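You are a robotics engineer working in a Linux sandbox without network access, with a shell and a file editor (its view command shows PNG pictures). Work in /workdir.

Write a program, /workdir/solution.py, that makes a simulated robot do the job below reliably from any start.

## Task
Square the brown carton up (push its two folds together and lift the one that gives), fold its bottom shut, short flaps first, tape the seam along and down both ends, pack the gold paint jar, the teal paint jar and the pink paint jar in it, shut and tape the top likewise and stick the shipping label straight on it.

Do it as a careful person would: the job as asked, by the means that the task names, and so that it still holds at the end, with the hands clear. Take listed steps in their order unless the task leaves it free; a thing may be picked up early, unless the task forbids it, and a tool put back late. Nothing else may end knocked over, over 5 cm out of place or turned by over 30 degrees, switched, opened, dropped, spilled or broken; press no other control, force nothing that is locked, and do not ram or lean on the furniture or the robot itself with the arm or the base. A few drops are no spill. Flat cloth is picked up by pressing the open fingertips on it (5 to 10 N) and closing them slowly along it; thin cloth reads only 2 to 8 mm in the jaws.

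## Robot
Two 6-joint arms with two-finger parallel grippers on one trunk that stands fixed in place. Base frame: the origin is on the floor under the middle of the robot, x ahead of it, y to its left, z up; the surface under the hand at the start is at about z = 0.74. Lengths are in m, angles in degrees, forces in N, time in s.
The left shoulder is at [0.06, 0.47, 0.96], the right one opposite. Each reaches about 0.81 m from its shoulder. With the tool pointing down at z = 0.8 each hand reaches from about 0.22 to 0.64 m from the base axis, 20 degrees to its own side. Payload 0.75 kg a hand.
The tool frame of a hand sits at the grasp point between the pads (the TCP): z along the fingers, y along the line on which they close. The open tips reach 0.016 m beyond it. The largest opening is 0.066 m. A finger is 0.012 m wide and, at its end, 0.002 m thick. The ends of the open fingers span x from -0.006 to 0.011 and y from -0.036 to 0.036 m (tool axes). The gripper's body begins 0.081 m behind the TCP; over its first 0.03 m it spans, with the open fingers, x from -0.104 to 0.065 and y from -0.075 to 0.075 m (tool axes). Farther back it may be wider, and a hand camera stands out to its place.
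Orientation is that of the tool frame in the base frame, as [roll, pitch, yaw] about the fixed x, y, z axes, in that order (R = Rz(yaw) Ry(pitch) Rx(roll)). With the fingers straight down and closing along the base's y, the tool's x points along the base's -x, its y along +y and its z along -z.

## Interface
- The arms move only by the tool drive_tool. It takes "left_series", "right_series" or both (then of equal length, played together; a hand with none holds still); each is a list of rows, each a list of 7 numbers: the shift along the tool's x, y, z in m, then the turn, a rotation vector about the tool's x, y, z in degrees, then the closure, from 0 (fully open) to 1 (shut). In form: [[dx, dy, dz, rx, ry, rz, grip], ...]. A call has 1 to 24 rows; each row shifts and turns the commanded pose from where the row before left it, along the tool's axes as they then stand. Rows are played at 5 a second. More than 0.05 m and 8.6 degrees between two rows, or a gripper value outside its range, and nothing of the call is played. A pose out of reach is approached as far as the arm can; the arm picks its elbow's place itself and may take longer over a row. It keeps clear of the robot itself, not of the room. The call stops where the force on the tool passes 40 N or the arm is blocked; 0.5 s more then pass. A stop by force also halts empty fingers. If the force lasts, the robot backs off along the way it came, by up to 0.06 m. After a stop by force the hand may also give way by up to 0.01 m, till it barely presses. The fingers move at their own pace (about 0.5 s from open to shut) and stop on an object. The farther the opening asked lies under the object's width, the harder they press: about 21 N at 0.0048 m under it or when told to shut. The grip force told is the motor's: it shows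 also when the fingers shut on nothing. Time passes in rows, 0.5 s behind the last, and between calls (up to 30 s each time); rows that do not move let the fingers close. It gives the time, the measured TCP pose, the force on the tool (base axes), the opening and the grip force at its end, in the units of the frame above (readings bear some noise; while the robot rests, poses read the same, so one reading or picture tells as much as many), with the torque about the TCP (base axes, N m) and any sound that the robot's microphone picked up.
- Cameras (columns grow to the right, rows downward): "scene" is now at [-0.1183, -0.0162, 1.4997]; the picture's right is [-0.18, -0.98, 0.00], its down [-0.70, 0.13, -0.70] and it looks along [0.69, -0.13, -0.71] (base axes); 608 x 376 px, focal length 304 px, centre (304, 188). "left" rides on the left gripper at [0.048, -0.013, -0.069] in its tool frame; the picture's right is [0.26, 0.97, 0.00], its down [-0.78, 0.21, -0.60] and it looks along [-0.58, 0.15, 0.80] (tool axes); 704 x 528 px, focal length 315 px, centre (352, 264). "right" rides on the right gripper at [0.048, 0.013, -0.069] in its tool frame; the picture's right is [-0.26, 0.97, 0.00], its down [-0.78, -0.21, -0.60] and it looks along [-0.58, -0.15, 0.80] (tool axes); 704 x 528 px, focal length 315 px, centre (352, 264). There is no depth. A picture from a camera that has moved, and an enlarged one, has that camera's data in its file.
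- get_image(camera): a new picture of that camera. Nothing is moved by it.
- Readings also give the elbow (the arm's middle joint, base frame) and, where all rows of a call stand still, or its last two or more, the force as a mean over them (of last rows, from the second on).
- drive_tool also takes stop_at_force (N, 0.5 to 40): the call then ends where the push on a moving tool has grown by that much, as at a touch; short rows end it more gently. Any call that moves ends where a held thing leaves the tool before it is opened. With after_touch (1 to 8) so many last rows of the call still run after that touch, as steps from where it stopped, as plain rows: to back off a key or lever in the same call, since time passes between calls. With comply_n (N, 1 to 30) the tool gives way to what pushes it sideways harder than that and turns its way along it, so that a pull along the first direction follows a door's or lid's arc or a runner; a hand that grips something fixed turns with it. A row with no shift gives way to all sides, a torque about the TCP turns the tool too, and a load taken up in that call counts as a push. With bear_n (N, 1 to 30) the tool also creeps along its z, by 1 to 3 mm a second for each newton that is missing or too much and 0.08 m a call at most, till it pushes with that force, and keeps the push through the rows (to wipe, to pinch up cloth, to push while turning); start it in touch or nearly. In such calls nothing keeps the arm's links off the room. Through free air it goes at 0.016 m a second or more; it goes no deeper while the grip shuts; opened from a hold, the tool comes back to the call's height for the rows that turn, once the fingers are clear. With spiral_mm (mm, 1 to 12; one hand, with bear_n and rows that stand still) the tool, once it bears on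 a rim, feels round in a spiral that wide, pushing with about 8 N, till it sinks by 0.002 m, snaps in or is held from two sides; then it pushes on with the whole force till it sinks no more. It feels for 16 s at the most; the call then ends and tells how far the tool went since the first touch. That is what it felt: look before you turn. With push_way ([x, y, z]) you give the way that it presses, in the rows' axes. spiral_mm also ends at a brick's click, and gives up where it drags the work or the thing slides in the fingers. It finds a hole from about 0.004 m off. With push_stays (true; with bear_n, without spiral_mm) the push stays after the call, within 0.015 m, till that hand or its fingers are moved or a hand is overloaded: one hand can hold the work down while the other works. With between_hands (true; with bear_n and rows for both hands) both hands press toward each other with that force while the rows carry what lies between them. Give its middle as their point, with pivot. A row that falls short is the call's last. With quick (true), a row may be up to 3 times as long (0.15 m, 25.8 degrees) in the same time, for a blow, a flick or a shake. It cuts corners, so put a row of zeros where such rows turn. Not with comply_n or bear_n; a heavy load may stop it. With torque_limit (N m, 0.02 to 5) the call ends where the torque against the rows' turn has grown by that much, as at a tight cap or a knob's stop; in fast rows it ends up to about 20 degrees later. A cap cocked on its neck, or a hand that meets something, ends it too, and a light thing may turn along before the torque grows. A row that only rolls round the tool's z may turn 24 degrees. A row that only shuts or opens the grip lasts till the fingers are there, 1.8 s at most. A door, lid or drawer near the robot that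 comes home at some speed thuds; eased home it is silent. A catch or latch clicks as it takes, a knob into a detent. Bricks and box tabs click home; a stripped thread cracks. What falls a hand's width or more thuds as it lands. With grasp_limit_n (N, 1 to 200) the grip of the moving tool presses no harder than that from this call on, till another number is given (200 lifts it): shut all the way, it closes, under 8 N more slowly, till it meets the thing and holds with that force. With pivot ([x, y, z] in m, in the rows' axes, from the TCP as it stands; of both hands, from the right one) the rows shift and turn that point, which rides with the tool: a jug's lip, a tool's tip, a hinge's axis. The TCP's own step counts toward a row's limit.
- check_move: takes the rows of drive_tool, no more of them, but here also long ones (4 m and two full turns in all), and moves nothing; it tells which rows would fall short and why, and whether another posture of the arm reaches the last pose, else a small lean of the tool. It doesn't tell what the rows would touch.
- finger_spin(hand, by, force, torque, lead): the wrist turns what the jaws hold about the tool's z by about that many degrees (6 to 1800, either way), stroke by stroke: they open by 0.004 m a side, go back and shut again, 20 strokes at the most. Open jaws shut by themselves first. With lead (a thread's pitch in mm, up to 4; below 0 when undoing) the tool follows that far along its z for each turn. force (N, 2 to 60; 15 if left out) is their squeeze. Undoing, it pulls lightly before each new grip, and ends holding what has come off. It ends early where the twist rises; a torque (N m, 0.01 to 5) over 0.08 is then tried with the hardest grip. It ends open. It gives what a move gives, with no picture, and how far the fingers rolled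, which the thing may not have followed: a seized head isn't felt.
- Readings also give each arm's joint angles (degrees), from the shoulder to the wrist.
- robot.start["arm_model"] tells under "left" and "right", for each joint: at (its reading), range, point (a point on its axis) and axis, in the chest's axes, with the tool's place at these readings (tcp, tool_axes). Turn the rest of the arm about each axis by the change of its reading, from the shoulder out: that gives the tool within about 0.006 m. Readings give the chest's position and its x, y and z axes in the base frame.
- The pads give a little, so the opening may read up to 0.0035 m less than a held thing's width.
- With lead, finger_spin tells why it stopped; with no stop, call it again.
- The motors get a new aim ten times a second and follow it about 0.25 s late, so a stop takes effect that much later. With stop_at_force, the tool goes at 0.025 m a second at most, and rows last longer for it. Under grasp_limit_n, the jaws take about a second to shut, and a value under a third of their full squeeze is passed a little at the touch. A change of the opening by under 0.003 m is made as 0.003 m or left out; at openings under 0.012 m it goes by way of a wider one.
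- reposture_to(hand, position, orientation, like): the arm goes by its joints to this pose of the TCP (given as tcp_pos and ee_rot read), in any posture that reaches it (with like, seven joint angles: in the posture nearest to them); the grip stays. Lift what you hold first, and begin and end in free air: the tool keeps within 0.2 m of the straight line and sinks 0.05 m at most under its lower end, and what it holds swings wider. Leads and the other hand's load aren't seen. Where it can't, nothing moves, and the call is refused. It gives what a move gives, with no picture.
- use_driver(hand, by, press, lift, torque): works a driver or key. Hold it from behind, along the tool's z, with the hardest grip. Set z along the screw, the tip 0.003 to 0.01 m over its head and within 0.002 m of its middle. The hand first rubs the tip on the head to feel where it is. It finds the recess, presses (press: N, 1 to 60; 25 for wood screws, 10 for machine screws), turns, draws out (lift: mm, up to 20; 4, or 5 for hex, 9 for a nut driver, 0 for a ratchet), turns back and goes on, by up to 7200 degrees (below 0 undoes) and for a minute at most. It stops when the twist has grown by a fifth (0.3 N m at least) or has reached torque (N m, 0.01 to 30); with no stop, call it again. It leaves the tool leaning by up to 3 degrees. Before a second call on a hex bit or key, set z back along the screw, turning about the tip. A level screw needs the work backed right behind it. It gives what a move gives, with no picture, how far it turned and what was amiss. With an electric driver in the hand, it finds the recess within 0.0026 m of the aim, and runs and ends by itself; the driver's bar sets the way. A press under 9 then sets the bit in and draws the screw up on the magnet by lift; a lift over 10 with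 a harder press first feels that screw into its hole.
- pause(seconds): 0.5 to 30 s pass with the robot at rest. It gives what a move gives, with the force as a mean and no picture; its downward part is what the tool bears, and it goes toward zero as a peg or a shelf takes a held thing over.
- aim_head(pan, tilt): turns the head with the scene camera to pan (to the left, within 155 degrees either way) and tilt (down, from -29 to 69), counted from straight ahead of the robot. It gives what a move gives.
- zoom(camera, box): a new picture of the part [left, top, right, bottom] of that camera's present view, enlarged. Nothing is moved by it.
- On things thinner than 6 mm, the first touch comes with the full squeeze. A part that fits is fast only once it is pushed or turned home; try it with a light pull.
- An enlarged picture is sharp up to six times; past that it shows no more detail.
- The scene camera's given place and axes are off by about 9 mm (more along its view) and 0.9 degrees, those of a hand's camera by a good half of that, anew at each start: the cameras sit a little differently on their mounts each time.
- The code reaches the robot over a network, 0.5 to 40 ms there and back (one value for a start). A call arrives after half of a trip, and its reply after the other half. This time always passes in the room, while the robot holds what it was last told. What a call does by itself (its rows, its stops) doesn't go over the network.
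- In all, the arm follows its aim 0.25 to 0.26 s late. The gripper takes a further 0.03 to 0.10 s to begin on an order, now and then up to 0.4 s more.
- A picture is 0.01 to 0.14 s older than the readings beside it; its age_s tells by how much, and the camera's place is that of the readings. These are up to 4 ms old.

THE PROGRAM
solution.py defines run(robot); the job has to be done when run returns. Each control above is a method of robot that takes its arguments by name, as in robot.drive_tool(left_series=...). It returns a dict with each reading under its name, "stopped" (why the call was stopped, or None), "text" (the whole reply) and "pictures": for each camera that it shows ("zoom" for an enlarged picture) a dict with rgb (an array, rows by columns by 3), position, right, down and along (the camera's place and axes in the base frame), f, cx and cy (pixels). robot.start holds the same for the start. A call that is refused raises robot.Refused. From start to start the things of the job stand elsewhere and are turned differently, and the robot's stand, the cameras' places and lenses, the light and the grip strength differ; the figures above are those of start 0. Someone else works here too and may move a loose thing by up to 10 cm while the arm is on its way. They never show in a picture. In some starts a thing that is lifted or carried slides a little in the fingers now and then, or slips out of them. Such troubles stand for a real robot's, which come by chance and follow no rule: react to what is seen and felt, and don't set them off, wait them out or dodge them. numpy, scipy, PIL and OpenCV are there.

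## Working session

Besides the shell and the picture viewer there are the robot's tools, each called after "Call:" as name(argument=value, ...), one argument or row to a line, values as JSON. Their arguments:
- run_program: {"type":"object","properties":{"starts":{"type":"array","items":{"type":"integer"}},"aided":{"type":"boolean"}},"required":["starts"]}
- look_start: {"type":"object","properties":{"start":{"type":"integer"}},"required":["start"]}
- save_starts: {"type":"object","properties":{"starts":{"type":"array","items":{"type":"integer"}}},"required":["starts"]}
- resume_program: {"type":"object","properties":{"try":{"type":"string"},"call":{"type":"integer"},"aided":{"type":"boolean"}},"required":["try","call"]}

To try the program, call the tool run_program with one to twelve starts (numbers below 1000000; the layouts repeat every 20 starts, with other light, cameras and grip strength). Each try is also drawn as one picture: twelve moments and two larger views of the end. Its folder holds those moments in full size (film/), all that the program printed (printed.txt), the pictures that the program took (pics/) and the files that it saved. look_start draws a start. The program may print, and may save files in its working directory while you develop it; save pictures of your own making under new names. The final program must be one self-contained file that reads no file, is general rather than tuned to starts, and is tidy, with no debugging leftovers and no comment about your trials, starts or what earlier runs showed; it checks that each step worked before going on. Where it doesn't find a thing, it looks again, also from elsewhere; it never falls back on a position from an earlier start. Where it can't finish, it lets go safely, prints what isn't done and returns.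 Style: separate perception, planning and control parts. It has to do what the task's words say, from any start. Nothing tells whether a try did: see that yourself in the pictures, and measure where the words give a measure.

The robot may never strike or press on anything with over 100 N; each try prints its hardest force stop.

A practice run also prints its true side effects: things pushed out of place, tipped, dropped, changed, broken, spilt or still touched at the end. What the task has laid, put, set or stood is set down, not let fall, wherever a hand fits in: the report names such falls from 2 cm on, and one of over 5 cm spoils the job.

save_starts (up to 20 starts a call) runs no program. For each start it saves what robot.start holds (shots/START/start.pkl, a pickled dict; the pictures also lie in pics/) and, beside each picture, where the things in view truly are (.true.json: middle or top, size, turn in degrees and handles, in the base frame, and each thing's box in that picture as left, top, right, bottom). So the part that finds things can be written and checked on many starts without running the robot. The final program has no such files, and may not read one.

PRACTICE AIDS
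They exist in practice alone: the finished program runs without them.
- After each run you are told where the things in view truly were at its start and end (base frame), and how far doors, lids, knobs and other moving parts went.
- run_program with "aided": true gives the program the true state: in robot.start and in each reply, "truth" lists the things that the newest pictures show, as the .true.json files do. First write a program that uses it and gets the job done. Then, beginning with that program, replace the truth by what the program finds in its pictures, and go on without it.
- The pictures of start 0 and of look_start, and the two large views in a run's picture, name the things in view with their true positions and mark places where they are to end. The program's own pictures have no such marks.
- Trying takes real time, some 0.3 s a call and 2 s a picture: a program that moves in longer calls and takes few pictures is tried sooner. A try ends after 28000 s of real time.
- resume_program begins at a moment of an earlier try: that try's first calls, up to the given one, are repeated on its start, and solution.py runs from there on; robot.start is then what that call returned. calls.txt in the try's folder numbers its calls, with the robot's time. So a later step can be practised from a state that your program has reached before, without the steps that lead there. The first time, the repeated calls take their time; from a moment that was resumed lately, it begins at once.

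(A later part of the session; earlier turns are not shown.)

Call:
run_program(
  starts=[43,44,47,49,52,54,55,57,59,60,62,56],
  aided=true,
)

```text
start 43: the program ran to its end; ended at 1623 s after 819 calls; force stops 0; side effects: none; picture: runs/104_start43/film.png
truly, at the start (base frame, m): brown carton middle [0.384, -0.034, 0.742], turned -114.0 degrees; gold paint jar middle [0.442, 0.161, 0.772], turned 173.0 degrees; brown carton inside top [0.345, -0.016, 0.818], turned -114.0 degrees; teal paint jar middle [0.394, 0.262, 0.772], turned -50.0 degrees; pink paint jar middle [0.309, 0.227, 0.772], turned 51.0 degrees; shipping label middle [0.557, 0.248, 0.815], turned -104.0 degrees; brown carton front bottom flap middle [0.305, 0.002, 0.742], turned to 0.0 degrees (shut 90.0, open 0.0); brown carton left bottom flap middle [0.323, 0.032, 0.748], turned to 0.0 degrees (shut 90.0, open 0.0); brown carton back bottom flap middle [0.244, -0.135, 0.751], turned to 0.0 degrees (shut 90.0, open 0.0); brown carton left wall middle [0.398, -0.001, 0.748], turned to 2.0 degrees (shut 90.0, open 0.0); brown carton back wall middle [0.323, -0.17, 0.751], turned to 178.0 degrees (shut 90.0, open 0.0); brown carton left top flap middle [0.473, -0.035, 0.748], turned to 0.0 degrees (shut 90.0, open 0.0); brown carton front top flap middle [0.463, -0.069, 0.742], turned to 0.0 degrees (shut 90.0, open 0.0); brown carton back top flap middle [0.402, -0.206, 0.751], turned to 0.0 degrees (shut 90.0, open 0.0); purple t-shirt middle [0.349, 0.453, 0.761], its own corners (two of the hem, then the upper outer ends) [[0.306, 0.445, 0.745], [0.292, 0.472, 0.742], [0.335, 0.408, 0.741], [0.292, 0.527, 0.741]], the middle of its top edge [0.388, 0.442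, 0.746], 27% lying open; label feeder middle [0.582, 0.242, 0.777], turned -104.0 degrees
truly, at the end (base frame, m): brown carton middle [0.39, -0.054, 0.79], turned -40.0 degrees; teal paint jar middle [0.299, -0.145, 0.775], turned 5.0 degrees; pink paint jar middle [0.338, -0.117, 0.775], turned 117.0 degrees; shipping label middle [0.356, -0.088, 0.84], turned -130.0 degrees
truly, parts that move: brown carton front bottom flap turns from 90 (shut) to 0 (open) degrees: 0 at the start, 0 to 90.4 on the way, 89.9 at the end; brown carton left bottom flap turns from 90 (shut) to 0 (open) degrees: 0 at the start, -7.5 to 172 on the way, 89.7 at the end; brown carton back bottom flap turns from 90 (shut) to 0 (open) degrees: 0 at the start, 0 to 90.4 on the way, 89.9 at the end; brown carton left wall turns from 90 (shut) to 0 (open) degrees: 2 at the start, 2 to 135 on the way, 89.4 at the end; brown carton back wall turns from 90 (shut) to 0 (open) degrees: 178 at the start, 45 to 178 on the way, 90.6 at the end; brown carton left top flap turns from 90 (shut) to 0 (open) degrees: 0 at the start, -8.3 to 168.1 on the way, 99.1 at the end; brown carton front top flap turns from 90 (shut) to 0 (open) degrees: 0 at the start, -0.5 to 90.9 on the way, 90.8 at the end; brown carton back top flap turns from 90 (shut) to 0 (open) degrees: 0 at the start, 0 to 90.9 on the way, 90.4 at the end
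Trying to leave the tape gun in its place: the tape gun is not back in its place.
Trying to leave the tape gun in its place: the tape gun is not back in its place.
Trying to leave the tape gun in its place: the tape gun is not back in its place.

start 44: the program ran to its end; ended at 1189 s after 611 calls; force stops 0; side effects: none; picture: runs/104_start44/film.png
truly, at the start (base frame, m): brown carton middle [0.328, -0.14, 0.742], turned -77.0 degrees; gold paint jar middle [0.354, 0.198, 0.772], turned 76.0 degrees; brown carton inside top [0.287, -0.15, 0.818], turned -77.0 degrees; teal paint jar middle [0.25, 0.099, 0.772], turned -153.0 degrees; pink paint jar middle [0.356, 0.043, 0.772], turned -96.0 degrees; shipping label middle [0.473, 0.154, 0.815], turned -84.0 degrees; brown carton left top flap middle [0.401, -0.088, 0.748], turned to 0.0 degrees (shut 90.0, open 0.0); brown carton front top flap middle [0.412, -0.121, 0.742], turned to 0.0 degrees (shut 90.0, open 0.0); brown carton left wall middle [0.32, -0.106, 0.748], turned to 2.0 degrees (shut 90.0, open 0.0); brown carton back top flap middle [0.445, -0.268, 0.751], turned to 0.0 degrees (shut 90.0, open 0.0); brown carton back wall middle [0.361, -0.287, 0.751], turned to 178.0 degrees (shut 90.0, open 0.0); brown carton left bottom flap middle [0.24, -0.124, 0.748], turned to 0.0 degrees (shut 90.0, open 0.0); brown carton front bottom flap middle [0.244, -0.159, 0.742], turned to 0.0 degrees (shut 90.0, open 0.0); carton leaflet middle [0.632, -0.168, 0.873], turned -93.0 degrees; brown carton back bottom flap middle [0.276, -0.305, 0.751], turned to 0.0 degrees (shut 90.0, open 0.0); label feeder middle [0.499, 0.157, 0.777], turned -84.0 degrees
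truly, at the end (base frame, m): brown carton middle [0.397, -0.061, 0.79], turned -43.0 degrees; teal paint jar middle [0.307, -0.151, 0.775], turned -61.0 degrees; pink paint jar middle [0.349, -0.127, 0.776], turned -25.0 degrees; shipping label middle [0.362, -0.092, 0.839], turned -132.0 degrees
truly, parts that move: brown carton left top flap turns from 90 (shut) to 0 (open) degrees: 0 at the start, -7.7 to 172 on the way, 102.5 at the end; brown carton front top flap turns from 90 (shut) to 0 (open) degrees: 0 at the start, -0.7 to 91.1 on the way, 91.1 at the end; brown carton left wall turns from 90 (shut) to 0 (open) degrees: 2 at the start, 2 to 129.6 on the way, 89.7 at the end; brown carton back top flap turns from 90 (shut) to 0 (open) degrees: 0 at the start, -0.3 to 91.1 on the way, 90.4 at the end; brown carton back wall turns from 90 (shut) to 0 (open) degrees: 178 at the start, 50.4 to 178 on the way, 90.3 at the end; brown carton left bottom flap turns from 90 (shut) to 0 (open) degrees: 0 at the start, -8.1 to 172 on the way, 98.9 at the end; brown carton front bottom flap turns from 90 (shut) to 0 (open) degrees: 0 at the start, -1.5 to 91.1 on the way, 90.1 at the end; brown carton back bottom flap turns from 90 (shut) to 0 (open) degrees: 0 at the start, -1.5 to 91 on the way, 90 at the end
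Trying to move the pink jar aside: the jar was moved.

start 47: the program ran to its end; ended at 94 s after 55 calls; force stops 0; side effects: none; picture: runs/104_start47/film.png
truly, at the start (base frame, m): brown carton middle [0.383, -0.165, 0.742], turned -100.0 degrees; gold paint jar middle [0.291, 0.005, 0.772], turned 151.0 degrees; brown carton inside top [0.341, -0.157, 0.818], turned -100.0 degrees; teal paint jar middle [0.441, 0.114, 0.772], turned -15.0 degrees; pink paint jar middle [0.451, 0.014, 0.772], turned -36.0 degrees; shipping label middle [0.567, 0.008, 0.815], turned -98.0 degrees; carton leaflet middle [0.632, -0.294, 0.873], turned -89.0 degrees; brown carton back top flap middle [0.441, -0.327, 0.751], turned to 0.0 degrees (shut 90.0, open 0.0); brown carton back wall middle [0.356, -0.312, 0.751], turned to 178.0 degrees (shut 90.0, open 0.0); brown carton front top flap middle [0.468, -0.18, 0.742], turned to 0.0 degrees (shut 90.0, open 0.0); brown carton left top flap middle [0.47, -0.145, 0.748], turned to 0.0 degrees (shut 90.0, open 0.0); brown carton back bottom flap middle [0.271, -0.297, 0.751], turned to 0.0 degrees (shut 90.0, open 0.0); purple t-shirt middle [0.349, 0.253, 0.761], its own corners (two of the hem, then the upper outer ends) [[0.306, 0.245, 0.745], [0.292, 0.272, 0.742], [0.335, 0.208, 0.741], [0.292, 0.326, 0.741]], the middle of its top edge [0.388, 0.242, 0.746], 27% lying open; brown carton left wall middle [0.389, -0.13, 0.748], turned to 2.0 degrees (shut 90.0, open 0.0); red tape gun middle [0.464, -0.593, 0.769], turned -2.0 degrees; brown carton front bottom flap middle [0.298, -0.149, 0.742], turned to 0.0 degrees (shut 90.0, open 0.0)
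truly, at the end (base frame, m): brown carton middle [0.383, -0.165, 0.742], turned -100.0 degrees; gold paint jar middle [0.291, 0.005, 0.772], turned 151.0 degrees; brown carton inside top [0.341, -0.157, 0.818], turned -100.0 degrees; teal paint jar middle [0.441, 0.114, 0.772], turned -15.0 degrees; pink paint jar middle [0.451, 0.014, 0.772], turned -36.0 degrees; shipping label middle [0.567, 0.008, 0.815], turned -98.0 degrees
truly, parts that move: brown carton back top flap turns from 90 (shut) to 0 (open) degrees: 0 at the start, 0 to 0 on the way, 0 at the end; brown carton back wall turns from 90 (shut) to 0 (open) degrees: 178 at the start, 178 to 178 on the way, 178 at the end; brown carton front top flap turns from 90 (shut) to 0 (open) degrees: 0 at the start, 0 to 0 on the way, 0 at the end; brown carton left top flap turns from 90 (shut) to 0 (open) degrees: 0 at the start, 0 to 0 on the way, 0 at the end; brown carton back bottom flap turns from 90 (shut) to 0 (open) degrees: 0 at the start, 0 to 0 on the way, 0 at the end; brown carton left wall turns from 90 (shut) to 0 (open) degrees: 2 at the start, 2 to 2 on the way, 2 at the end; brown carton front bottom flap turns from 90 (shut) to 0 (open) degrees: 0 at the start, 0 to 0 on the way, 0 at the end; light switch rocker turns from -7 (shut) to 7 (open) degrees: 7 at the start, 7 to 7 on the way, 7 at the end
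Trying to move the gold jar aside: the jar was moved.
Trying to move the gold jar aside: the jar was moved.
Trying to move the gold jar aside: the jar was moved.

start 49: the program ran to its end; ended at 1575 s after 838 calls; force stops 1, the hardest at 40 N; side effects: order label is still touched; order carton left is still touched; picture: runs/104_start49/film.png
truly, at the start (base frame, m): brown carton middle [0.398, -0.108, 0.742], turned -103.0 degrees; gold paint jar middle [0.366, 0.097, 0.772], turned -163.0 degrees; brown carton inside top [0.357, -0.099, 0.818], turned -103.0 degrees; teal paint jar middle [0.286, 0.204, 0.772], turned -113.0 degrees; pink paint jar middle [0.41, 0.192, 0.772], turned -81.0 degrees; shipping label middle [0.55, 0.098, 0.815], turned -63.0 degrees; brown carton left bottom flap middle [0.326, -0.056, 0.748], turned to 0.0 degrees (shut 90.0, open 0.0); brown carton front bottom flap middle [0.314, -0.09, 0.742], turned to 0.0 degrees (shut 90.0, open 0.0); brown carton left wall middle [0.406, -0.074, 0.748], turned to 2.0 degrees (shut 90.0, open 0.0); brown carton back bottom flap middle [0.281, -0.236, 0.751], turned to 0.0 degrees (shut 90.0, open 0.0); brown carton left top flap middle [0.486, -0.092, 0.748], turned to 0.0 degrees (shut 90.0, open 0.0); brown carton back wall middle [0.365, -0.255, 0.751], turned to 178.0 degrees (shut 90.0, open 0.0); brown carton front top flap middle [0.482, -0.127, 0.742], turned to 0.0 degrees (shut 90.0, open 0.0); brown carton back top flap middle [0.45, -0.274, 0.751], turned to 0.0 degrees (shut 90.0, open 0.0); purple t-shirt middle [0.349, 0.353, 0.761], its own corners (two of the hem, then the upper outer ends) [[0.306, 0.345, 0.745], [0.292, 0.372, 0.742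], [0.335, 0.308, 0.741], [0.292, 0.426, 0.741]], the middle of its top edge [0.388, 0.342, 0.746], 27% lying open; carton leaflet middle [0.647, -0.2, 0.873], turned -90.0 degrees
truly, at the end (base frame, m): brown carton middle [0.288, -0.186, 0.79], turned 1.0 degrees; shipping label middle [0.285, 0.657, 1.149], turned 96.0 degrees
truly, parts that move: brown carton left bottom flap turns from 90 (shut) to 0 (open) degrees: 0 at the start, -9.3 to 172 on the way, 89.7 at the end; brown carton front bottom flap turns from 90 (shut) to 0 (open) degrees: 0 at the start, -1.5 to 91.3 on the way, 89.8 at the end; brown carton left wall turns from 90 (shut) to 0 (open) degrees: 2 at the start, 2 to 131.4 on the way, 90.3 at the end; brown carton back bottom flap turns from 90 (shut) to 0 (open) degrees: 0 at the start, -1.5 to 91.4 on the way, 89.8 at the end; brown carton left top flap turns from 90 (shut) to 0 (open) degrees: 0 at the start, -9.8 to 172 on the way, 92.2 at the end; brown carton back wall turns from 90 (shut) to 0 (open) degrees: 178 at the start, 48.6 to 178 on the way, 89.7 at the end; brown carton front top flap turns from 90 (shut) to 0 (open) degrees: 0 at the start, 0 to 90.5 on the way, 90.1 at the end; brown carton back top flap turns from 90 (shut) to 0 (open) degrees: 0 at the start, -1.1 to 90.5 on the way, 89.3 at the end
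Trying to move the gold jar aside: the jar was moved.
Trying to shut and tape the bottom: the tape did not stick to the top.
Trying to shut and tape the bottom: the tape tore off.
Trying to shut and tape the top: a hand met something.
Trying to stick the label on: a hand felt nothing where it should.
Trying to stick the label on: the label is not to be seen.
Trying to stick the label on: the label is not to be seen.

start 52: the program ran to its end; ended at 1191 s after 612 calls; force stops 1, the hardest at 40 N; side effects: none; picture: runs/104_start52/film.png
truly, at the start (base frame, m): gold paint jar middle [0.311, 0.158, 0.772], turned 25.0 degrees; brown carton inside top [0.265, -0.036, 0.818], turned -69.0 degrees; teal paint jar middle [0.426, 0.141, 0.772], turned -95.0 degrees; pink paint jar middle [0.306, 0.26, 0.772], turned 46.0 degrees; shipping label middle [0.577, 0.158, 0.815], turned -72.0 degrees; brown carton left wall middle [0.292, 0.012, 0.748], turned to 2.0 degrees (shut 90.0, open 0.0); brown carton left bottom flap middle [0.214, -0.017, 0.748], turned to 0.0 degrees (shut 90.0, open 0.0); brown carton front bottom flap middle [0.223, -0.052, 0.742], turned to 0.0 degrees (shut 90.0, open 0.0); brown carton left top flap middle [0.369, 0.041, 0.748], turned to 0.0 degrees (shut 90.0, open 0.0); brown carton front top flap middle [0.385, 0.009, 0.742], turned to 0.0 degrees (shut 90.0, open 0.0); purple t-shirt middle [0.349, 0.403, 0.761], its own corners (two of the hem, then the upper outer ends) [[0.306, 0.395, 0.745], [0.292, 0.422, 0.742], [0.335, 0.358, 0.741], [0.292, 0.476, 0.741]], the middle of its top edge [0.388, 0.392, 0.746], 27% lying open; brown carton back wall middle [0.357, -0.161, 0.751], turned to 178.0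 degrees (shut 90.0, open 0.0); brown carton back bottom flap middle [0.276, -0.192, 0.751], turned to 0.0 degrees (shut 90.0, open 0.0); brown carton back top flap middle [0.438, -0.131, 0.751], turned to 0.0 degrees (shut 90.0, open 0.0); label feeder middle [0.601, 0.167, 0.777], turned -72.0 degrees; folded teal t-shirt middle [0.6, 0.421, 0.77], turned -89.0 degrees
truly, at the end (base frame, m): brown carton middle [0.406, -0.05, 0.79], turned -40.0 degrees; gold paint jar middle [0.387, -0.074, 0.775], turned -121.0 degrees; teal paint jar middle [0.321, -0.146, 0.775], turned -140.0 degrees; pink paint jar middle [0.359, -0.114, 0.775], turned 114.0 degrees; shipping label middle [0.369, -0.086, 0.841], turned -130.0 degrees
truly, parts that move: brown carton left wall turns from 90 (shut) to 0 (open) degrees: 2 at the start, 2 to 132.2 on the way, 88.8 at the end; brown carton left bottom flap turns from 90 (shut) to 0 (open) degrees: 0 at the start, -8.5 to 170.7 on the way, 97.6 at the end; brown carton front bottom flap turns from 90 (shut) to 0 (open) degrees: 0 at the start, 0 to 90.8 on the way, 90 at the end; brown carton left top flap turns from 90 (shut) to 0 (open) degrees: 0 at the start, -8.5 to 172 on the way, 102.2 at the end; brown carton front top flap turns from 90 (shut) to 0 (open) degrees: 0 at the start, -1.2 to 90.9 on the way, 90.9 at the end; brown carton back wall turns from 90 (shut) to 0 (open) degrees: 178 at the start, 47.8 to 178 on the way, 91.2 at the end; brown carton back bottom flap turns from 90 (shut) to 0 (open) degrees: 0 at the start, 0 to 90.9 on the way, 90 at the end; brown carton back top flap turns from 90 (shut) to 0 (open) degrees: 0 at the start, -0.1 to 90.8 on the way, 90.2 at the end
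Trying to tip the carton on its side: a hand met something.

start 54: the program ran to its end; ended at 1252 s after 649 calls; force stops 0; side effects: none; picture: runs/104_start54/film.png
truly, at the start (base frame, m): brown carton middle [0.378, -0.125, 0.742], turned -90.0 degrees; gold paint jar middle [0.285, 0.065, 0.772], turned -83.0 degrees; brown carton inside top [0.336, -0.125, 0.818], turned -90.0 degrees; teal paint jar middle [0.323, 0.197, 0.772], turned 6.0 degrees; pink paint jar middle [0.405, 0.152, 0.772], turned 20.0 degrees; shipping label middle [0.52, 0.13, 0.815], turned -90.0 degrees; brown carton left bottom flap middle [0.296, -0.09, 0.748], turned to 0.0 degrees (shut 90.0, open 0.0); brown carton front bottom flap middle [0.292, -0.125, 0.742], turned to 0.0 degrees (shut 90.0, open 0.0); brown carton left wall middle [0.378, -0.09, 0.748], turned to 2.0 degrees (shut 90.0, open 0.0); purple t-shirt middle [0.349, 0.353, 0.761], its own corners (two of the hem, then the upper outer ends) [[0.306, 0.345, 0.745], [0.292, 0.372, 0.742], [0.335, 0.308, 0.741], [0.292, 0.426, 0.741]], the middle of its top edge [0.388, 0.342, 0.746], 27% lying open; label feeder middle [0.546, 0.13, 0.777], turned -90.0 degrees; brown carton left top flap middle [0.46, -0.09, 0.748], turned to 0.0 degrees (shut 90.0, open 0.0); brown carton back bottom flap middle [0.292, -0.275, 0.751], turned to 0.0 degrees (shut 90.0, open 0.0); brown carton front top flap middle [0.464, -0.125, 0.742], turned to 0.0 degrees (shut 90.0, open 0.0); brown carton back wall middle [0.378, -0.275, 0.751], turned to 178.0 degrees (shut 90.0, open 0.0); brown carton back top flap middle [0.464, -0.275, 0.751], turned to 0.0 degrees (shut 90.0, open 0.0)
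truly, at the end (base frame, m): brown carton middle [0.396, -0.049, 0.79], turned -38.0 degrees; gold paint jar middle [0.371, -0.078, 0.776], turned 114.0 degrees; teal paint jar middle [0.31, -0.143, 0.775], turned 99.0 degrees; pink paint jar middle [0.353, -0.123, 0.775], turned -6.0 degrees; shipping label middle [0.36, -0.085, 0.84], turned -128.0 degrees
truly, parts that move: brown carton left bottom flap turns from 90 (shut) to 0 (open) degrees: 0 at the start, -9.9 to 172 on the way, 92.4 at the end; brown carton front bottom flap turns from 90 (shut) to 0 (open) degrees: 0 at the start, 0 to 90.5 on the way, 89.9 at the end; brown carton left wall turns from 90 (shut) to 0 (open) degrees: 2 at the start, 2 to 133.1 on the way, 89.2 at the end; brown carton left top flap turns from 90 (shut) to 0 (open) degrees: 0 at the start, -7 to 172 on the way, 102.2 at the end; brown carton back bottom flap turns from 90 (shut) to 0 (open) degrees: 0 at the start, 0 to 90.6 on the way, 89.9 at the end; brown carton front top flap turns from 90 (shut) to 0 (open) degrees: 0 at the start, -0.8 to 91 on the way, 90.9 at the end; brown carton back wall turns from 90 (shut) to 0 (open) degrees: 178 at the start, 46.9 to 178 on the way, 90.8 at the end; brown carton back top flap turns from 90 (shut) to 0 (open) degrees: 0 at the start, 0 to 90.7 on the way, 90.2 at the end
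Trying to fold the bottom's short flaps: a short flap was not pinched.
Trying to fold the top's short flaps: a short flap was not pinched.

start 55: the program ran to its end; ended at 1169 s after 611 calls; force stops 0; side effects: none; picture: runs/104_start55/film.png
truly, at the start (base frame, m): brown carton middle [0.376, -0.257, 0.742], turned -94.0 degrees; gold paint jar middle [0.358, -0.052, 0.772], turned -14.0 degrees; brown carton inside top [0.334, -0.255, 0.818], turned -94.0 degrees; teal paint jar middle [0.417, 0.106, 0.772], turned 7.0 degrees; pink paint jar middle [0.443, -0.057, 0.772], turned 130.0 degrees; shipping label middle [0.587, 0.064, 0.815], turned -83.0 degrees; purple t-shirt middle [0.399, 0.253, 0.761], its own corners (two of the hem, then the upper outer ends) [[0.356, 0.245, 0.745], [0.342, 0.272, 0.742], [0.385, 0.208, 0.741], [0.342, 0.326, 0.741]], the middle of its top edge [0.438, 0.242, 0.746], 27% lying open; brown carton back wall middle [0.366, -0.407, 0.751], turned to 178.0 degrees (shut 90.0, open 0.0); brown carton back top flap middle [0.453, -0.412, 0.751], turned to 0.0 degrees (shut 90.0, open 0.0); brown carton back bottom flap middle [0.28, -0.402, 0.751], turned to 0.0 degrees (shut 90.0, open 0.0); brown carton front top flap middle [0.462, -0.263, 0.742], turned to 0.0 degrees (shut 90.0, open 0.0); brown carton left wall middle [0.378, -0.222, 0.748], turned to 2.0 degrees (shut 90.0, open 0.0); brown carton left top flap middle [0.46, -0.228, 0.748], turned to 0.0 degrees (shut 90.0, open 0.0); brown carton front bottom flap middle [0.29, -0.252, 0.742], turned to 0.0 degrees (shut 90.0, open 0.0); carton leaflet middle [0.678, -0.278, 0.873], turned -89.0 degrees; brown carton left bottom flap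 middle [0.296, -0.217, 0.748], turned to 0.0 degrees (shut 90.0, open 0.0)
truly, at the end (base frame, m): brown carton middle [0.406, -0.064, 0.79], turned -29.0 degrees; gold paint jar middle [0.388, -0.086, 0.776], turned 85.0 degrees; teal paint jar middle [0.334, -0.169, 0.775], turned 53.0 degrees; pink paint jar middle [0.367, -0.135, 0.776], turned -179.0 degrees; shipping label middle [0.389, -0.078, 0.84], turned -124.0 degrees
truly, parts that move: brown carton back wall turns from 90 (shut) to 0 (open) degrees: 178 at the start, 45.4 to 178 on the way, 87.7 at the end; brown carton back top flap turns from 90 (shut) to 0 (open) degrees: 0 at the start, -0.6 to 89.9 on the way, 89.4 at the end; brown carton back bottom flap turns from 90 (shut) to 0 (open) degrees: 0 at the start, 0 to 90.4 on the way, 89.9 at the end; brown carton front top flap turns from 90 (shut) to 0 (open) degrees: 0 at the start, -1.4 to 90.4 on the way, 90.3 at the end; brown carton left wall turns from 90 (shut) to 0 (open) degrees: 2 at the start, 2 to 134.6 on the way, 92.3 at the end; brown carton left top flap turns from 90 (shut) to 0 (open) degrees: 0 at the start, -6.7 to 172 on the way, 92.6 at the end; brown carton front bottom flap turns from 90 (shut) to 0 (open) degrees: 0 at the start, 0 to 90 on the way, 89.9 at the end; brown carton left bottom flap turns from 90 (shut) to 0 (open) degrees: 0 at the start, -8.6 to 172 on the way, 89.7 at the end
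Trying to square the carton: the carton is not square.

start 57: the program ran to its end; ended at 1353 s after 729 calls; force stops 0; side effects: none; picture: runs/104_start57/film.png
truly, at the start (base frame, m): brown carton middle [0.423, -0.124, 0.742], turned -101.0 degrees; gold paint jar middle [0.38, 0.093, 0.772], turned -106.0 degrees; brown carton inside top [0.382, -0.116, 0.818], turned -101.0 degrees; teal paint jar middle [0.482, 0.119, 0.772], turned -28.0 degrees; pink paint jar middle [0.42, 0.202, 0.772], turned 53.0 degrees; shipping label middle [0.6, 0.162, 0.815], turned -101.0 degrees; brown carton left bottom flap middle [0.349, -0.074, 0.748], turned to 0.0 degrees (shut 90.0, open 0.0); brown carton front bottom flap middle [0.338, -0.108, 0.742], turned to 0.0 degrees (shut 90.0, open 0.0); brown carton left wall middle [0.43, -0.089, 0.748], turned to 2.0 degrees (shut 90.0, open 0.0); brown carton back bottom flap middle [0.31, -0.255, 0.751], turned to 0.0 degrees (shut 90.0, open 0.0); brown carton back wall middle [0.395, -0.271, 0.751], turned to 178.0 degrees (shut 90.0, open 0.0); purple t-shirt middle [0.399, 0.403, 0.761], its own corners (two of the hem, then the upper outer ends) [[0.356, 0.395, 0.745], [0.342, 0.422, 0.742], [0.385, 0.358, 0.741], [0.342, 0.476, 0.741]], the middle of its top edge [0.438, 0.392, 0.746], 27% lying open; brown carton left top flap middle [0.511, -0.105, 0.748], turned to 0.0 degrees (shut 90.0, open 0.0); label feeder middle [0.625, 0.157, 0.777], turned -101.0 degrees; brown carton front top flap middle [0.508, -0.14, 0.742], turned to 0.0 degrees (shut 90.0, open 0.0); brown carton back top flap middle [0.48, -0.287, 0.751], turned to 0.0 degrees (shut 90.0, open 0.0)
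truly, at the end (base frame, m): brown carton middle [0.433, -0.051, 0.79], turned -38.0 degrees; teal paint jar middle [0.356, -0.153, 0.775], turned 39.0 degrees; pink paint jar middle [0.389, -0.119, 0.775], turned 42.0 degrees; shipping label middle [0.396, -0.091, 0.843], turned -126.0 degrees
truly, parts that move: brown carton left bottom flap turns from 90 (shut) to 0 (open) degrees: 0 at the start, -9.1 to 172 on the way, 89.7 at the end; brown carton front bottom flap turns from 90 (shut) to 0 (open) degrees: 0 at the start, 0 to 90.5 on the way, 90 at the end; brown carton left wall turns from 90 (shut) to 0 (open) degrees: 2 at the start, 2 to 135 on the way, 90 at the end; brown carton back bottom flap turns from 90 (shut) to 0 (open) degrees: 0 at the start, 0 to 90 on the way, 90 at the end; brown carton back wall turns from 90 (shut) to 0 (open) degrees: 178 at the start, 45 to 178 on the way, 90 at the end; brown carton left top flap turns from 90 (shut) to 0 (open) degrees: 0 at the start, -8.5 to 172 on the way, 92.8 at the end; brown carton front top flap turns from 90 (shut) to 0 (open) degrees: 0 at the start, -0.7 to 90.4 on the way, 90.4 at the end; brown carton back top flap turns from 90 (shut) to 0 (open) degrees: 0 at the start, -0.6 to 90.5 on the way, 89.9 at the end
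Trying to open the carton: the fold that gives is not to be seen.
Trying to square the carton: the carton is not square.
Trying to square the carton: the carton is not square.

start 59: the program ran to its end; ended at 1363 s after 712 calls; force stops 0; side effects: none; picture: runs/104_start59/film.png
truly, at the start (base frame, m): brown carton middle [0.411, -0.256, 0.742], turned -92.0 degrees; gold paint jar middle [0.484, 0.01, 0.772], turned 166.0 degrees; brown carton inside top [0.369, -0.254, 0.818], turned -92.0 degrees; teal paint jar middle [0.323, 0.04, 0.772], turned -159.0 degrees; pink paint jar middle [0.318, -0.069, 0.772], turned -52.0 degrees; shipping label middle [0.612, 0.053, 0.815], turned -103.0 degrees; brown carton back wall middle [0.406, -0.406, 0.751], turned to 178.0 degrees (shut 90.0, open 0.0); brown carton back bottom flap middle [0.319, -0.402, 0.751], turned to 0.0 degrees (shut 90.0, open 0.0); brown carton back top flap middle [0.492, -0.409, 0.751], turned to 0.0 degrees (shut 90.0, open 0.0); brown carton front bottom flap middle [0.325, -0.253, 0.742], turned to 0.0 degrees (shut 90.0, open 0.0); brown carton left wall middle [0.413, -0.221, 0.748], turned to 2.0 degrees (shut 90.0, open 0.0); purple t-shirt middle [0.399, 0.253, 0.761], its own corners (two of the hem, then the upper outer ends) [[0.356, 0.245, 0.745], [0.342, 0.272, 0.742], [0.385, 0.208, 0.741], [0.342, 0.326, 0.741]], the middle of its top edge [0.438, 0.242, 0.746], 27% lying open; brown carton left bottom flap middle [0.33, -0.218, 0.748], turned to 0.0 degrees (shut 90.0, open 0.0); brown carton front top flap middle [0.498, -0.259, 0.742], turned to 0.0 degrees (shut 90.0, open 0.0); brown carton left top flap middle [0.495, -0.224, 0.748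], turned to 0.0 degrees (shut 90.0, open 0.0); carton leaflet middle [0.668, -0.263, 0.873], turned -90.0 degrees
truly, at the end (base frame, m): brown carton middle [0.415, -0.048, 0.79], turned -33.0 degrees; gold paint jar middle [0.396, -0.072, 0.776], turned 169.0 degrees; teal paint jar middle [0.341, -0.152, 0.775], turned -77.0 degrees; pink paint jar middle [0.375, -0.115, 0.775], turned 34.0 degrees; shipping label middle [0.38, -0.08, 0.84], turned -121.0 degrees
truly, parts that move: brown carton back wall turns from 90 (shut) to 0 (open) degrees: 178 at the start, 45 to 178 on the way, 89.4 at the end; brown carton back bottom flap turns from 90 (shut) to 0 (open) degrees: 0 at the start, 0 to 90.9 on the way, 90 at the end; brown carton back top flap turns from 90 (shut) to 0 (open) degrees: 0 at the start, -0.1 to 90.9 on the way, 90.3 at the end; brown carton front bottom flap turns from 90 (shut) to 0 (open) degrees: 0 at the start, 0 to 90.9 on the way, 90 at the end; brown carton left wall turns from 90 (shut) to 0 (open) degrees: 2 at the start, 2 to 135 on the way, 90.6 at the end; brown carton left bottom flap turns from 90 (shut) to 0 (open) degrees: 0 at the start, -6.7 to 172 on the way, 98.1 at the end; brown carton front top flap turns from 90 (shut) to 0 (open) degrees: 0 at the start, -1.3 to 90.9 on the way, 90.9 at the end; brown carton left top flap turns from 90 (shut) to 0 (open) degrees: 0 at the start, -6.4 to 170.3 on the way, 100.6 at the end
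Trying to stand the carton up: a hand could not reach its place.
Trying to shut and tape the top: the tape tore off.

start 60: the program ran to its end; ended at 1735 s after 869 calls; force stops 0; side effects: none; picture: runs/104_start60/film.png
truly, at the start (base frame, m): brown carton middle [0.302, -0.197, 0.742], turned -87.0 degrees; gold paint jar middle [0.435, 0.032, 0.772], turned -5.0 degrees; brown carton inside top [0.26, -0.199, 0.818], turned -87.0 degrees; teal paint jar middle [0.349, 0.06, 0.772], turned 4.0 degrees; pink paint jar middle [0.36, -0.034, 0.772], turned -32.0 degrees; shipping label middle [0.536, 0.032, 0.815], turned -88.0 degrees; purple t-shirt middle [0.349, 0.253, 0.761], its own corners (two of the hem, then the upper outer ends) [[0.306, 0.245, 0.745], [0.292, 0.272, 0.742], [0.335, 0.208, 0.741], [0.292, 0.326, 0.741]], the middle of its top edge [0.388, 0.242, 0.746], 27% lying open; label feeder middle [0.562, 0.032, 0.777], turned -88.0 degrees; brown carton left top flap middle [0.382, -0.157, 0.748], turned to 0.0 degrees (shut 90.0, open 0.0); brown carton back top flap middle [0.396, -0.342, 0.751], turned to 0.0 degrees (shut 90.0, open 0.0); brown carton left wall middle [0.3, -0.162, 0.748], turned to 2.0 degrees (shut 90.0, open 0.0); brown carton back wall middle [0.309, -0.346, 0.751], turned to 178.0 degrees (shut 90.0, open 0.0); brown carton front top flap middle [0.388, -0.192, 0.742], turned to 0.0 degrees (shut 90.0, open 0.0); brown carton left bottom flap middle [0.217, -0.166, 0.748], turned to 0.0 degrees (shut 90.0, open 0.0); carton leaflet middle [0.637, -0.276, 0.873], turned -94.0 degrees; brown carton back bottom flap middle [0.223, -0.351, 0.751], turned to 0.0 degrees (shut 90.0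, open 0.0)
truly, at the end (base frame, m): brown carton middle [0.436, -0.047, 0.79], turned -39.0 degrees; gold paint jar middle [0.409, -0.059, 0.775], turned 149.0 degrees; teal paint jar middle [0.352, -0.134, 0.775], turned 86.0 degrees; pink paint jar middle [0.389, -0.102, 0.775], turned 44.0 degrees; shipping label middle [0.405, -0.077, 0.84], turned -128.0 degrees
truly, parts that move: brown carton left top flap turns from 90 (shut) to 0 (open) degrees: 0 at the start, -7.7 to 172 on the way, 102 at the end; brown carton back top flap turns from 90 (shut) to 0 (open) degrees: 0 at the start, -11.2 to 91.2 on the way, 90.8 at the end; brown carton left wall turns from 90 (shut) to 0 (open) degrees: 2 at the start, 2 to 135 on the way, 90.7 at the end; brown carton back wall turns from 90 (shut) to 0 (open) degrees: 178 at the start, 45 to 178 on the way, 89.3 at the end; brown carton front top flap turns from 90 (shut) to 0 (open) degrees: 0 at the start, -1.5 to 90.9 on the way, 90.9 at the end; brown carton left bottom flap turns from 90 (shut) to 0 (open) degrees: 0 at the start, -6.2 to 172 on the way, 89.7 at the end; brown carton back bottom flap turns from 90 (shut) to 0 (open) degrees: 0 at the start, -1.5 to 90.5 on the way, 90 at the end; brown carton front bottom flap turns from 90 (shut) to 0 (open) degrees: 0 at the start, -1.5 to 90.6 on the way, 90 at the end
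Trying to shut and tape the bottom: the tape did not stick to the near wall.
Trying to shut and tape the bottom: the tape tore off.
Trying to shut and tape the top: the tape did not stick to the far wall.
Trying to shut and tape the top: the tape did not stick to the far wall.

start 62: the program ran to its end; ended at 1336 s after 717 calls; force stops 0; side effects: none; picture: runs/104_start62/film.png
truly, at the start (base frame, m): brown carton middle [0.378, -0.175, 0.742], turned -90.0 degrees; gold paint jar middle [0.423, 0.154, 0.772], turned 150.0 degrees; brown carton inside top [0.336, -0.175, 0.818], turned -90.0 degrees; teal paint jar middle [0.307, 0.054, 0.772], turned 155.0 degrees; pink paint jar middle [0.405, -0.013, 0.772], turned -124.0 degrees; shipping label middle [0.52, 0.08, 0.815], turned -90.0 degrees; brown carton back wall middle [0.378, -0.325, 0.751], turned to 178.0 degrees (shut 90.0, open 0.0); brown carton back top flap middle [0.464, -0.325, 0.751], turned to 0.0 degrees (shut 90.0, open 0.0); brown carton left wall middle [0.378, -0.14, 0.748], turned to 2.0 degrees (shut 90.0, open 0.0); brown carton front top flap middle [0.464, -0.175, 0.742], turned to 0.0 degrees (shut 90.0, open 0.0); brown carton back bottom flap middle [0.292, -0.325, 0.751], turned to 0.0 degrees (shut 90.0, open 0.0); brown carton left top flap middle [0.46, -0.14, 0.748], turned to 0.0 degrees (shut 90.0, open 0.0); label feeder middle [0.546, 0.08, 0.777], turned -90.0 degrees; brown carton front bottom flap middle [0.292, -0.175, 0.742], turned to 0.0 degrees (shut 90.0, open 0.0); brown carton left bottom flap middle [0.296, -0.14, 0.748], turned to 0.0 degrees (shut 90.0, open 0.0); purple t-shirt middle [0.349, 0.303, 0.761], its own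 corners (two of the hem, then the upper outer ends) [[0.306, 0.295, 0.745], [0.292, 0.322, 0.742], [0.335, 0.258, 0.741], [0.292, 0.376, 0.741]], the middle of its top edge [0.388, 0.292, 0.746], 27% lying open
truly, at the end (base frame, m): brown carton middle [0.492, -0.256, 0.79], turned -54.0 degrees; shipping label middle [0.458, -0.253, 0.84], turned -162.0 degrees
truly, parts that move: brown carton back wall turns from 90 (shut) to 0 (open) degrees: 178 at the start, 47.5 to 178 on the way, 90.7 at the end; brown carton back top flap turns from 90 (shut) to 0 (open) degrees: 0 at the start, -1.7 to 91 on the way, 89.9 at the end; brown carton left wall turns from 90 (shut) to 0 (open) degrees: 2 at the start, 2 to 132.5 on the way, 89.3 at the end; brown carton front top flap turns from 90 (shut) to 0 (open) degrees: 0 at the start, -0.7 to 91 on the way, 90.8 at the end; brown carton back bottom flap turns from 90 (shut) to 0 (open) degrees: 0 at the start, 0 to 90.1 on the way, 89.9 at the end; brown carton left top flap turns from 90 (shut) to 0 (open) degrees: 0 at the start, -8 to 172 on the way, 101.9 at the end; brown carton front bottom flap turns from 90 (shut) to 0 (open) degrees: 0 at the start, 0 to 90.4 on the way, 89.9 at the end; brown carton left bottom flap turns from 90 (shut) to 0 (open) degrees: 0 at the start, -9.5 to 172 on the way, 89.7 at the end
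Trying to move the teal jar aside: the jar is not in the hand.
Trying to stick the label on: the label is not straight on the carton.
Trying to stick the label on: a hand felt nothing where it should.
Trying to stick the label on: a hand felt nothing where it should.

start 56: the program ran to its end; ended at 1124 s after 592 calls; force stops 0; side effects: none; picture: runs/104_start56/film.png
truly, at the start (base frame, m): brown carton middle [0.423, -0.154, 0.742], turned -86.0 degrees; gold paint jar middle [0.369, 0.005, 0.772], turned 89.0 degrees; brown carton inside top [0.381, -0.157, 0.818], turned -86.0 degrees; teal paint jar middle [0.344, 0.15, 0.772], turned 21.0 degrees; pink paint jar middle [0.433, 0.094, 0.772], turned 138.0 degrees; shipping label middle [0.628, 0.066, 0.815], turned -110.0 degrees; brown carton left bottom flap middle [0.339, -0.124, 0.748], turned to 0.0 degrees (shut 90.0, open 0.0); brown carton front bottom flap middle [0.337, -0.16, 0.742], turned to 0.0 degrees (shut 90.0, open 0.0); brown carton left wall middle [0.421, -0.119, 0.748], turned to 2.0 degrees (shut 90.0, open 0.0); brown carton back bottom flap middle [0.347, -0.309, 0.751], turned to 0.0 degrees (shut 90.0, open 0.0); brown carton back wall middle [0.433, -0.303, 0.751], turned to 178.0 degrees (shut 90.0, open 0.0); purple t-shirt middle [0.399, 0.303, 0.761], its own corners (two of the hem, then the upper outer ends) [[0.356, 0.295, 0.745], [0.342, 0.322, 0.742], [0.385, 0.258, 0.741], [0.342, 0.377, 0.741]], the middle of its top edge [0.438, 0.292, 0.746], 27% lying open; brown carton left top flap middle [0.503, -0.113, 0.748], turned to 0.0 degrees (shut 90.0, open 0.0); brown carton front top flap middle [0.509, -0.148, 0.742], turned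 to 0.0 degrees (shut 90.0, open 0.0); brown carton back top flap middle [0.519, -0.298, 0.751], turned to 0.0 degrees (shut 90.0, open 0.0)
truly, at the end (base frame, m): brown carton middle [0.432, -0.044, 0.79], turned -37.0 degrees; gold paint jar middle [0.405, -0.057, 0.776], turned 173.0 degrees; teal paint jar middle [0.341, -0.135, 0.775], turned 84.0 degrees; pink paint jar middle [0.381, -0.103, 0.775], turned -177.0 degrees; shipping label middle [0.398, -0.074, 0.84], turned -125.0 degrees
truly, parts that move: brown carton left bottom flap turns from 90 (shut) to 0 (open) degrees: 0 at the start, -7.3 to 172 on the way, 98.6 at the end; brown carton front bottom flap turns from 90 (shut) to 0 (open) degrees: 0 at the start, 0 to 90.6 on the way, 90 at the end; brown carton left wall turns from 90 (shut) to 0 (open) degrees: 2 at the start, 2 to 131 on the way, 92.4 at the end; brown carton back bottom flap turns from 90 (shut) to 0 (open) degrees: 0 at the start, 0 to 90.6 on the way, 90 at the end; brown carton back wall turns from 90 (shut) to 0 (open) degrees: 178 at the start, 49 to 178 on the way, 87.6 at the end; brown carton left top flap turns from 90 (shut) to 0 (open) degrees: 0 at the start, -7.7 to 172 on the way, 90.7 at the end; brown carton front top flap turns from 90 (shut) to 0 (open) degrees: 0 at the start, -2.2 to 90.4 on the way, 90.3 at the end; brown carton back top flap turns from 90 (shut) to 0 (open) degrees: 0 at the start, -0.8 to 90.4 on the way, 89.7 at the end
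```

```bash
cd /workdir && for s in 43 47 49 62 60 57 52 59 54 55; do echo "--- $s"; grep -E "SAYS|GAVE|END|CRASH" runs/104_start$s/log.txt | cut -c1-200; done; cat tools/l.sh tools/c.sh
```

```text
--- 43
>> SAYS Trying to leave the tape gun in its place: the tape gun is not back in its place.
>> SAYS Trying to leave the tape gun in its place: the tape gun is not back in its place.
>> SAYS Trying to leave the tape gun in its place: the tape gun is not back in its place.
=== GAVE UP
--- 47
>> SAYS Trying to move the gold jar aside: the jar was moved.
>> SAYS Trying to move the gold jar aside: the jar was moved.
>> SAYS Trying to move the gold jar aside: the jar was moved.
=== GAVE UP
--- 49
>> SAYS Trying to move the gold jar aside: the jar was moved.
>> SAYS Trying to shut and tape the bottom: the tape did not stick to the top.
>> SAYS Trying to shut and tape the bottom: the tape tore off.
>> SAYS Trying to shut and tape the top: a hand met something.
>> SAYS Trying to stick the label on: a hand felt nothing where it should.
>> SAYS Trying to stick the label on: the label is not to be seen.
>> SAYS Trying to stick the label on: the label is not to be seen.
=== GAVE UP
--- 62
>> SAYS Trying to move the teal jar aside: the jar is not in the hand.
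>> SAYS Trying to stick the label on: the label is not straight on the carton.
>> SAYS Trying to stick the label on: a hand felt nothing where it should.
>> SAYS Trying to stick the label on: a hand felt nothing where it should.
=== GAVE UP
--- 60
>> SAYS Trying to shut and tape the bottom: the tape did not stick to the near wall.
>> SAYS Trying to shut and tape the bottom: the tape tore off.
>> SAYS Trying to shut and tape the top: the tape did not stick to the far wall.
>> SAYS Trying to shut and tape the top: the tape did not stick to the far wall.
=== 19 END (after call 869, t=1734.3, real 2775)
--- 57
>> SAYS Trying to open the carton: the fold that gives is not to be seen.
>> SAYS Trying to square the carton: the carton is not square.
>> SAYS Trying to square the carton: the carton is not square.
=== 19 END (after call 729, t=1352.4, real 1985)
--- 52
>> SAYS Trying to tip the carton on its side: a hand met something.
=== 19 END (after call 612, t=1189.6, real 1848)
--- 59
>> SAYS Trying to stand the carton up: a hand could not reach its place.
>> SAYS Trying to shut and tape the top: the tape tore off.
=== 19 END (after call 712, t=1362.4, real 2071)
--- 54
>> SAYS Trying to fold the bottom's short flaps: a short flap was not pinched.
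>> SAYS Trying to fold the top's short flaps: a short flap was not pinched.
=== 19 END (after call 649, t=1251.4, real 1865)
--- 55
>> SAYS Trying to square the carton: the carton is not square.
=== 19 END (after call 611, t=1168.3, real 1728)
#!/bin/bash
# l.sh run [step regexp] [grep] : condensed log; run = NNN or NNN_startS
cd /workdir; R=runs/$1; [ -d $R ] || R=$(ls -d runs/$1* | head -1)
awk -v s="^=== (${2:-[0-9]+}) " '/^===/{on=($0~s)||/END|GAVE|CRASH/} on' $R/log.txt | grep -vE "zoom|get_image" | grep -E "${3:-.}" | sed -E 's/ +$//; s/ +/ /g; s/ w(66.[01]|65.[58]|0.0)//g' | cut -c1-${W:-230}
#!/bin/bash
# c.sh run stepregex [grep] : log with runs of feel-steps and travel collapsed
W=${W:-200} /workdir/tools/l.sh "$1" "$2" "$3" | grep -vE "let_go|p\[-?[0-9]+ -?[0-9]+ 1[12][0-9]{2}\].*(\|\| *)?$" | sed -E 's/ [a-z_]+:([0-9]+)/ :\1/' | awk '{k=$2; if(k==p&&k~/^:/){h=$0;n++} else {if(n)print h; n=0; print}; p=k} END{if(n)print h}'
```

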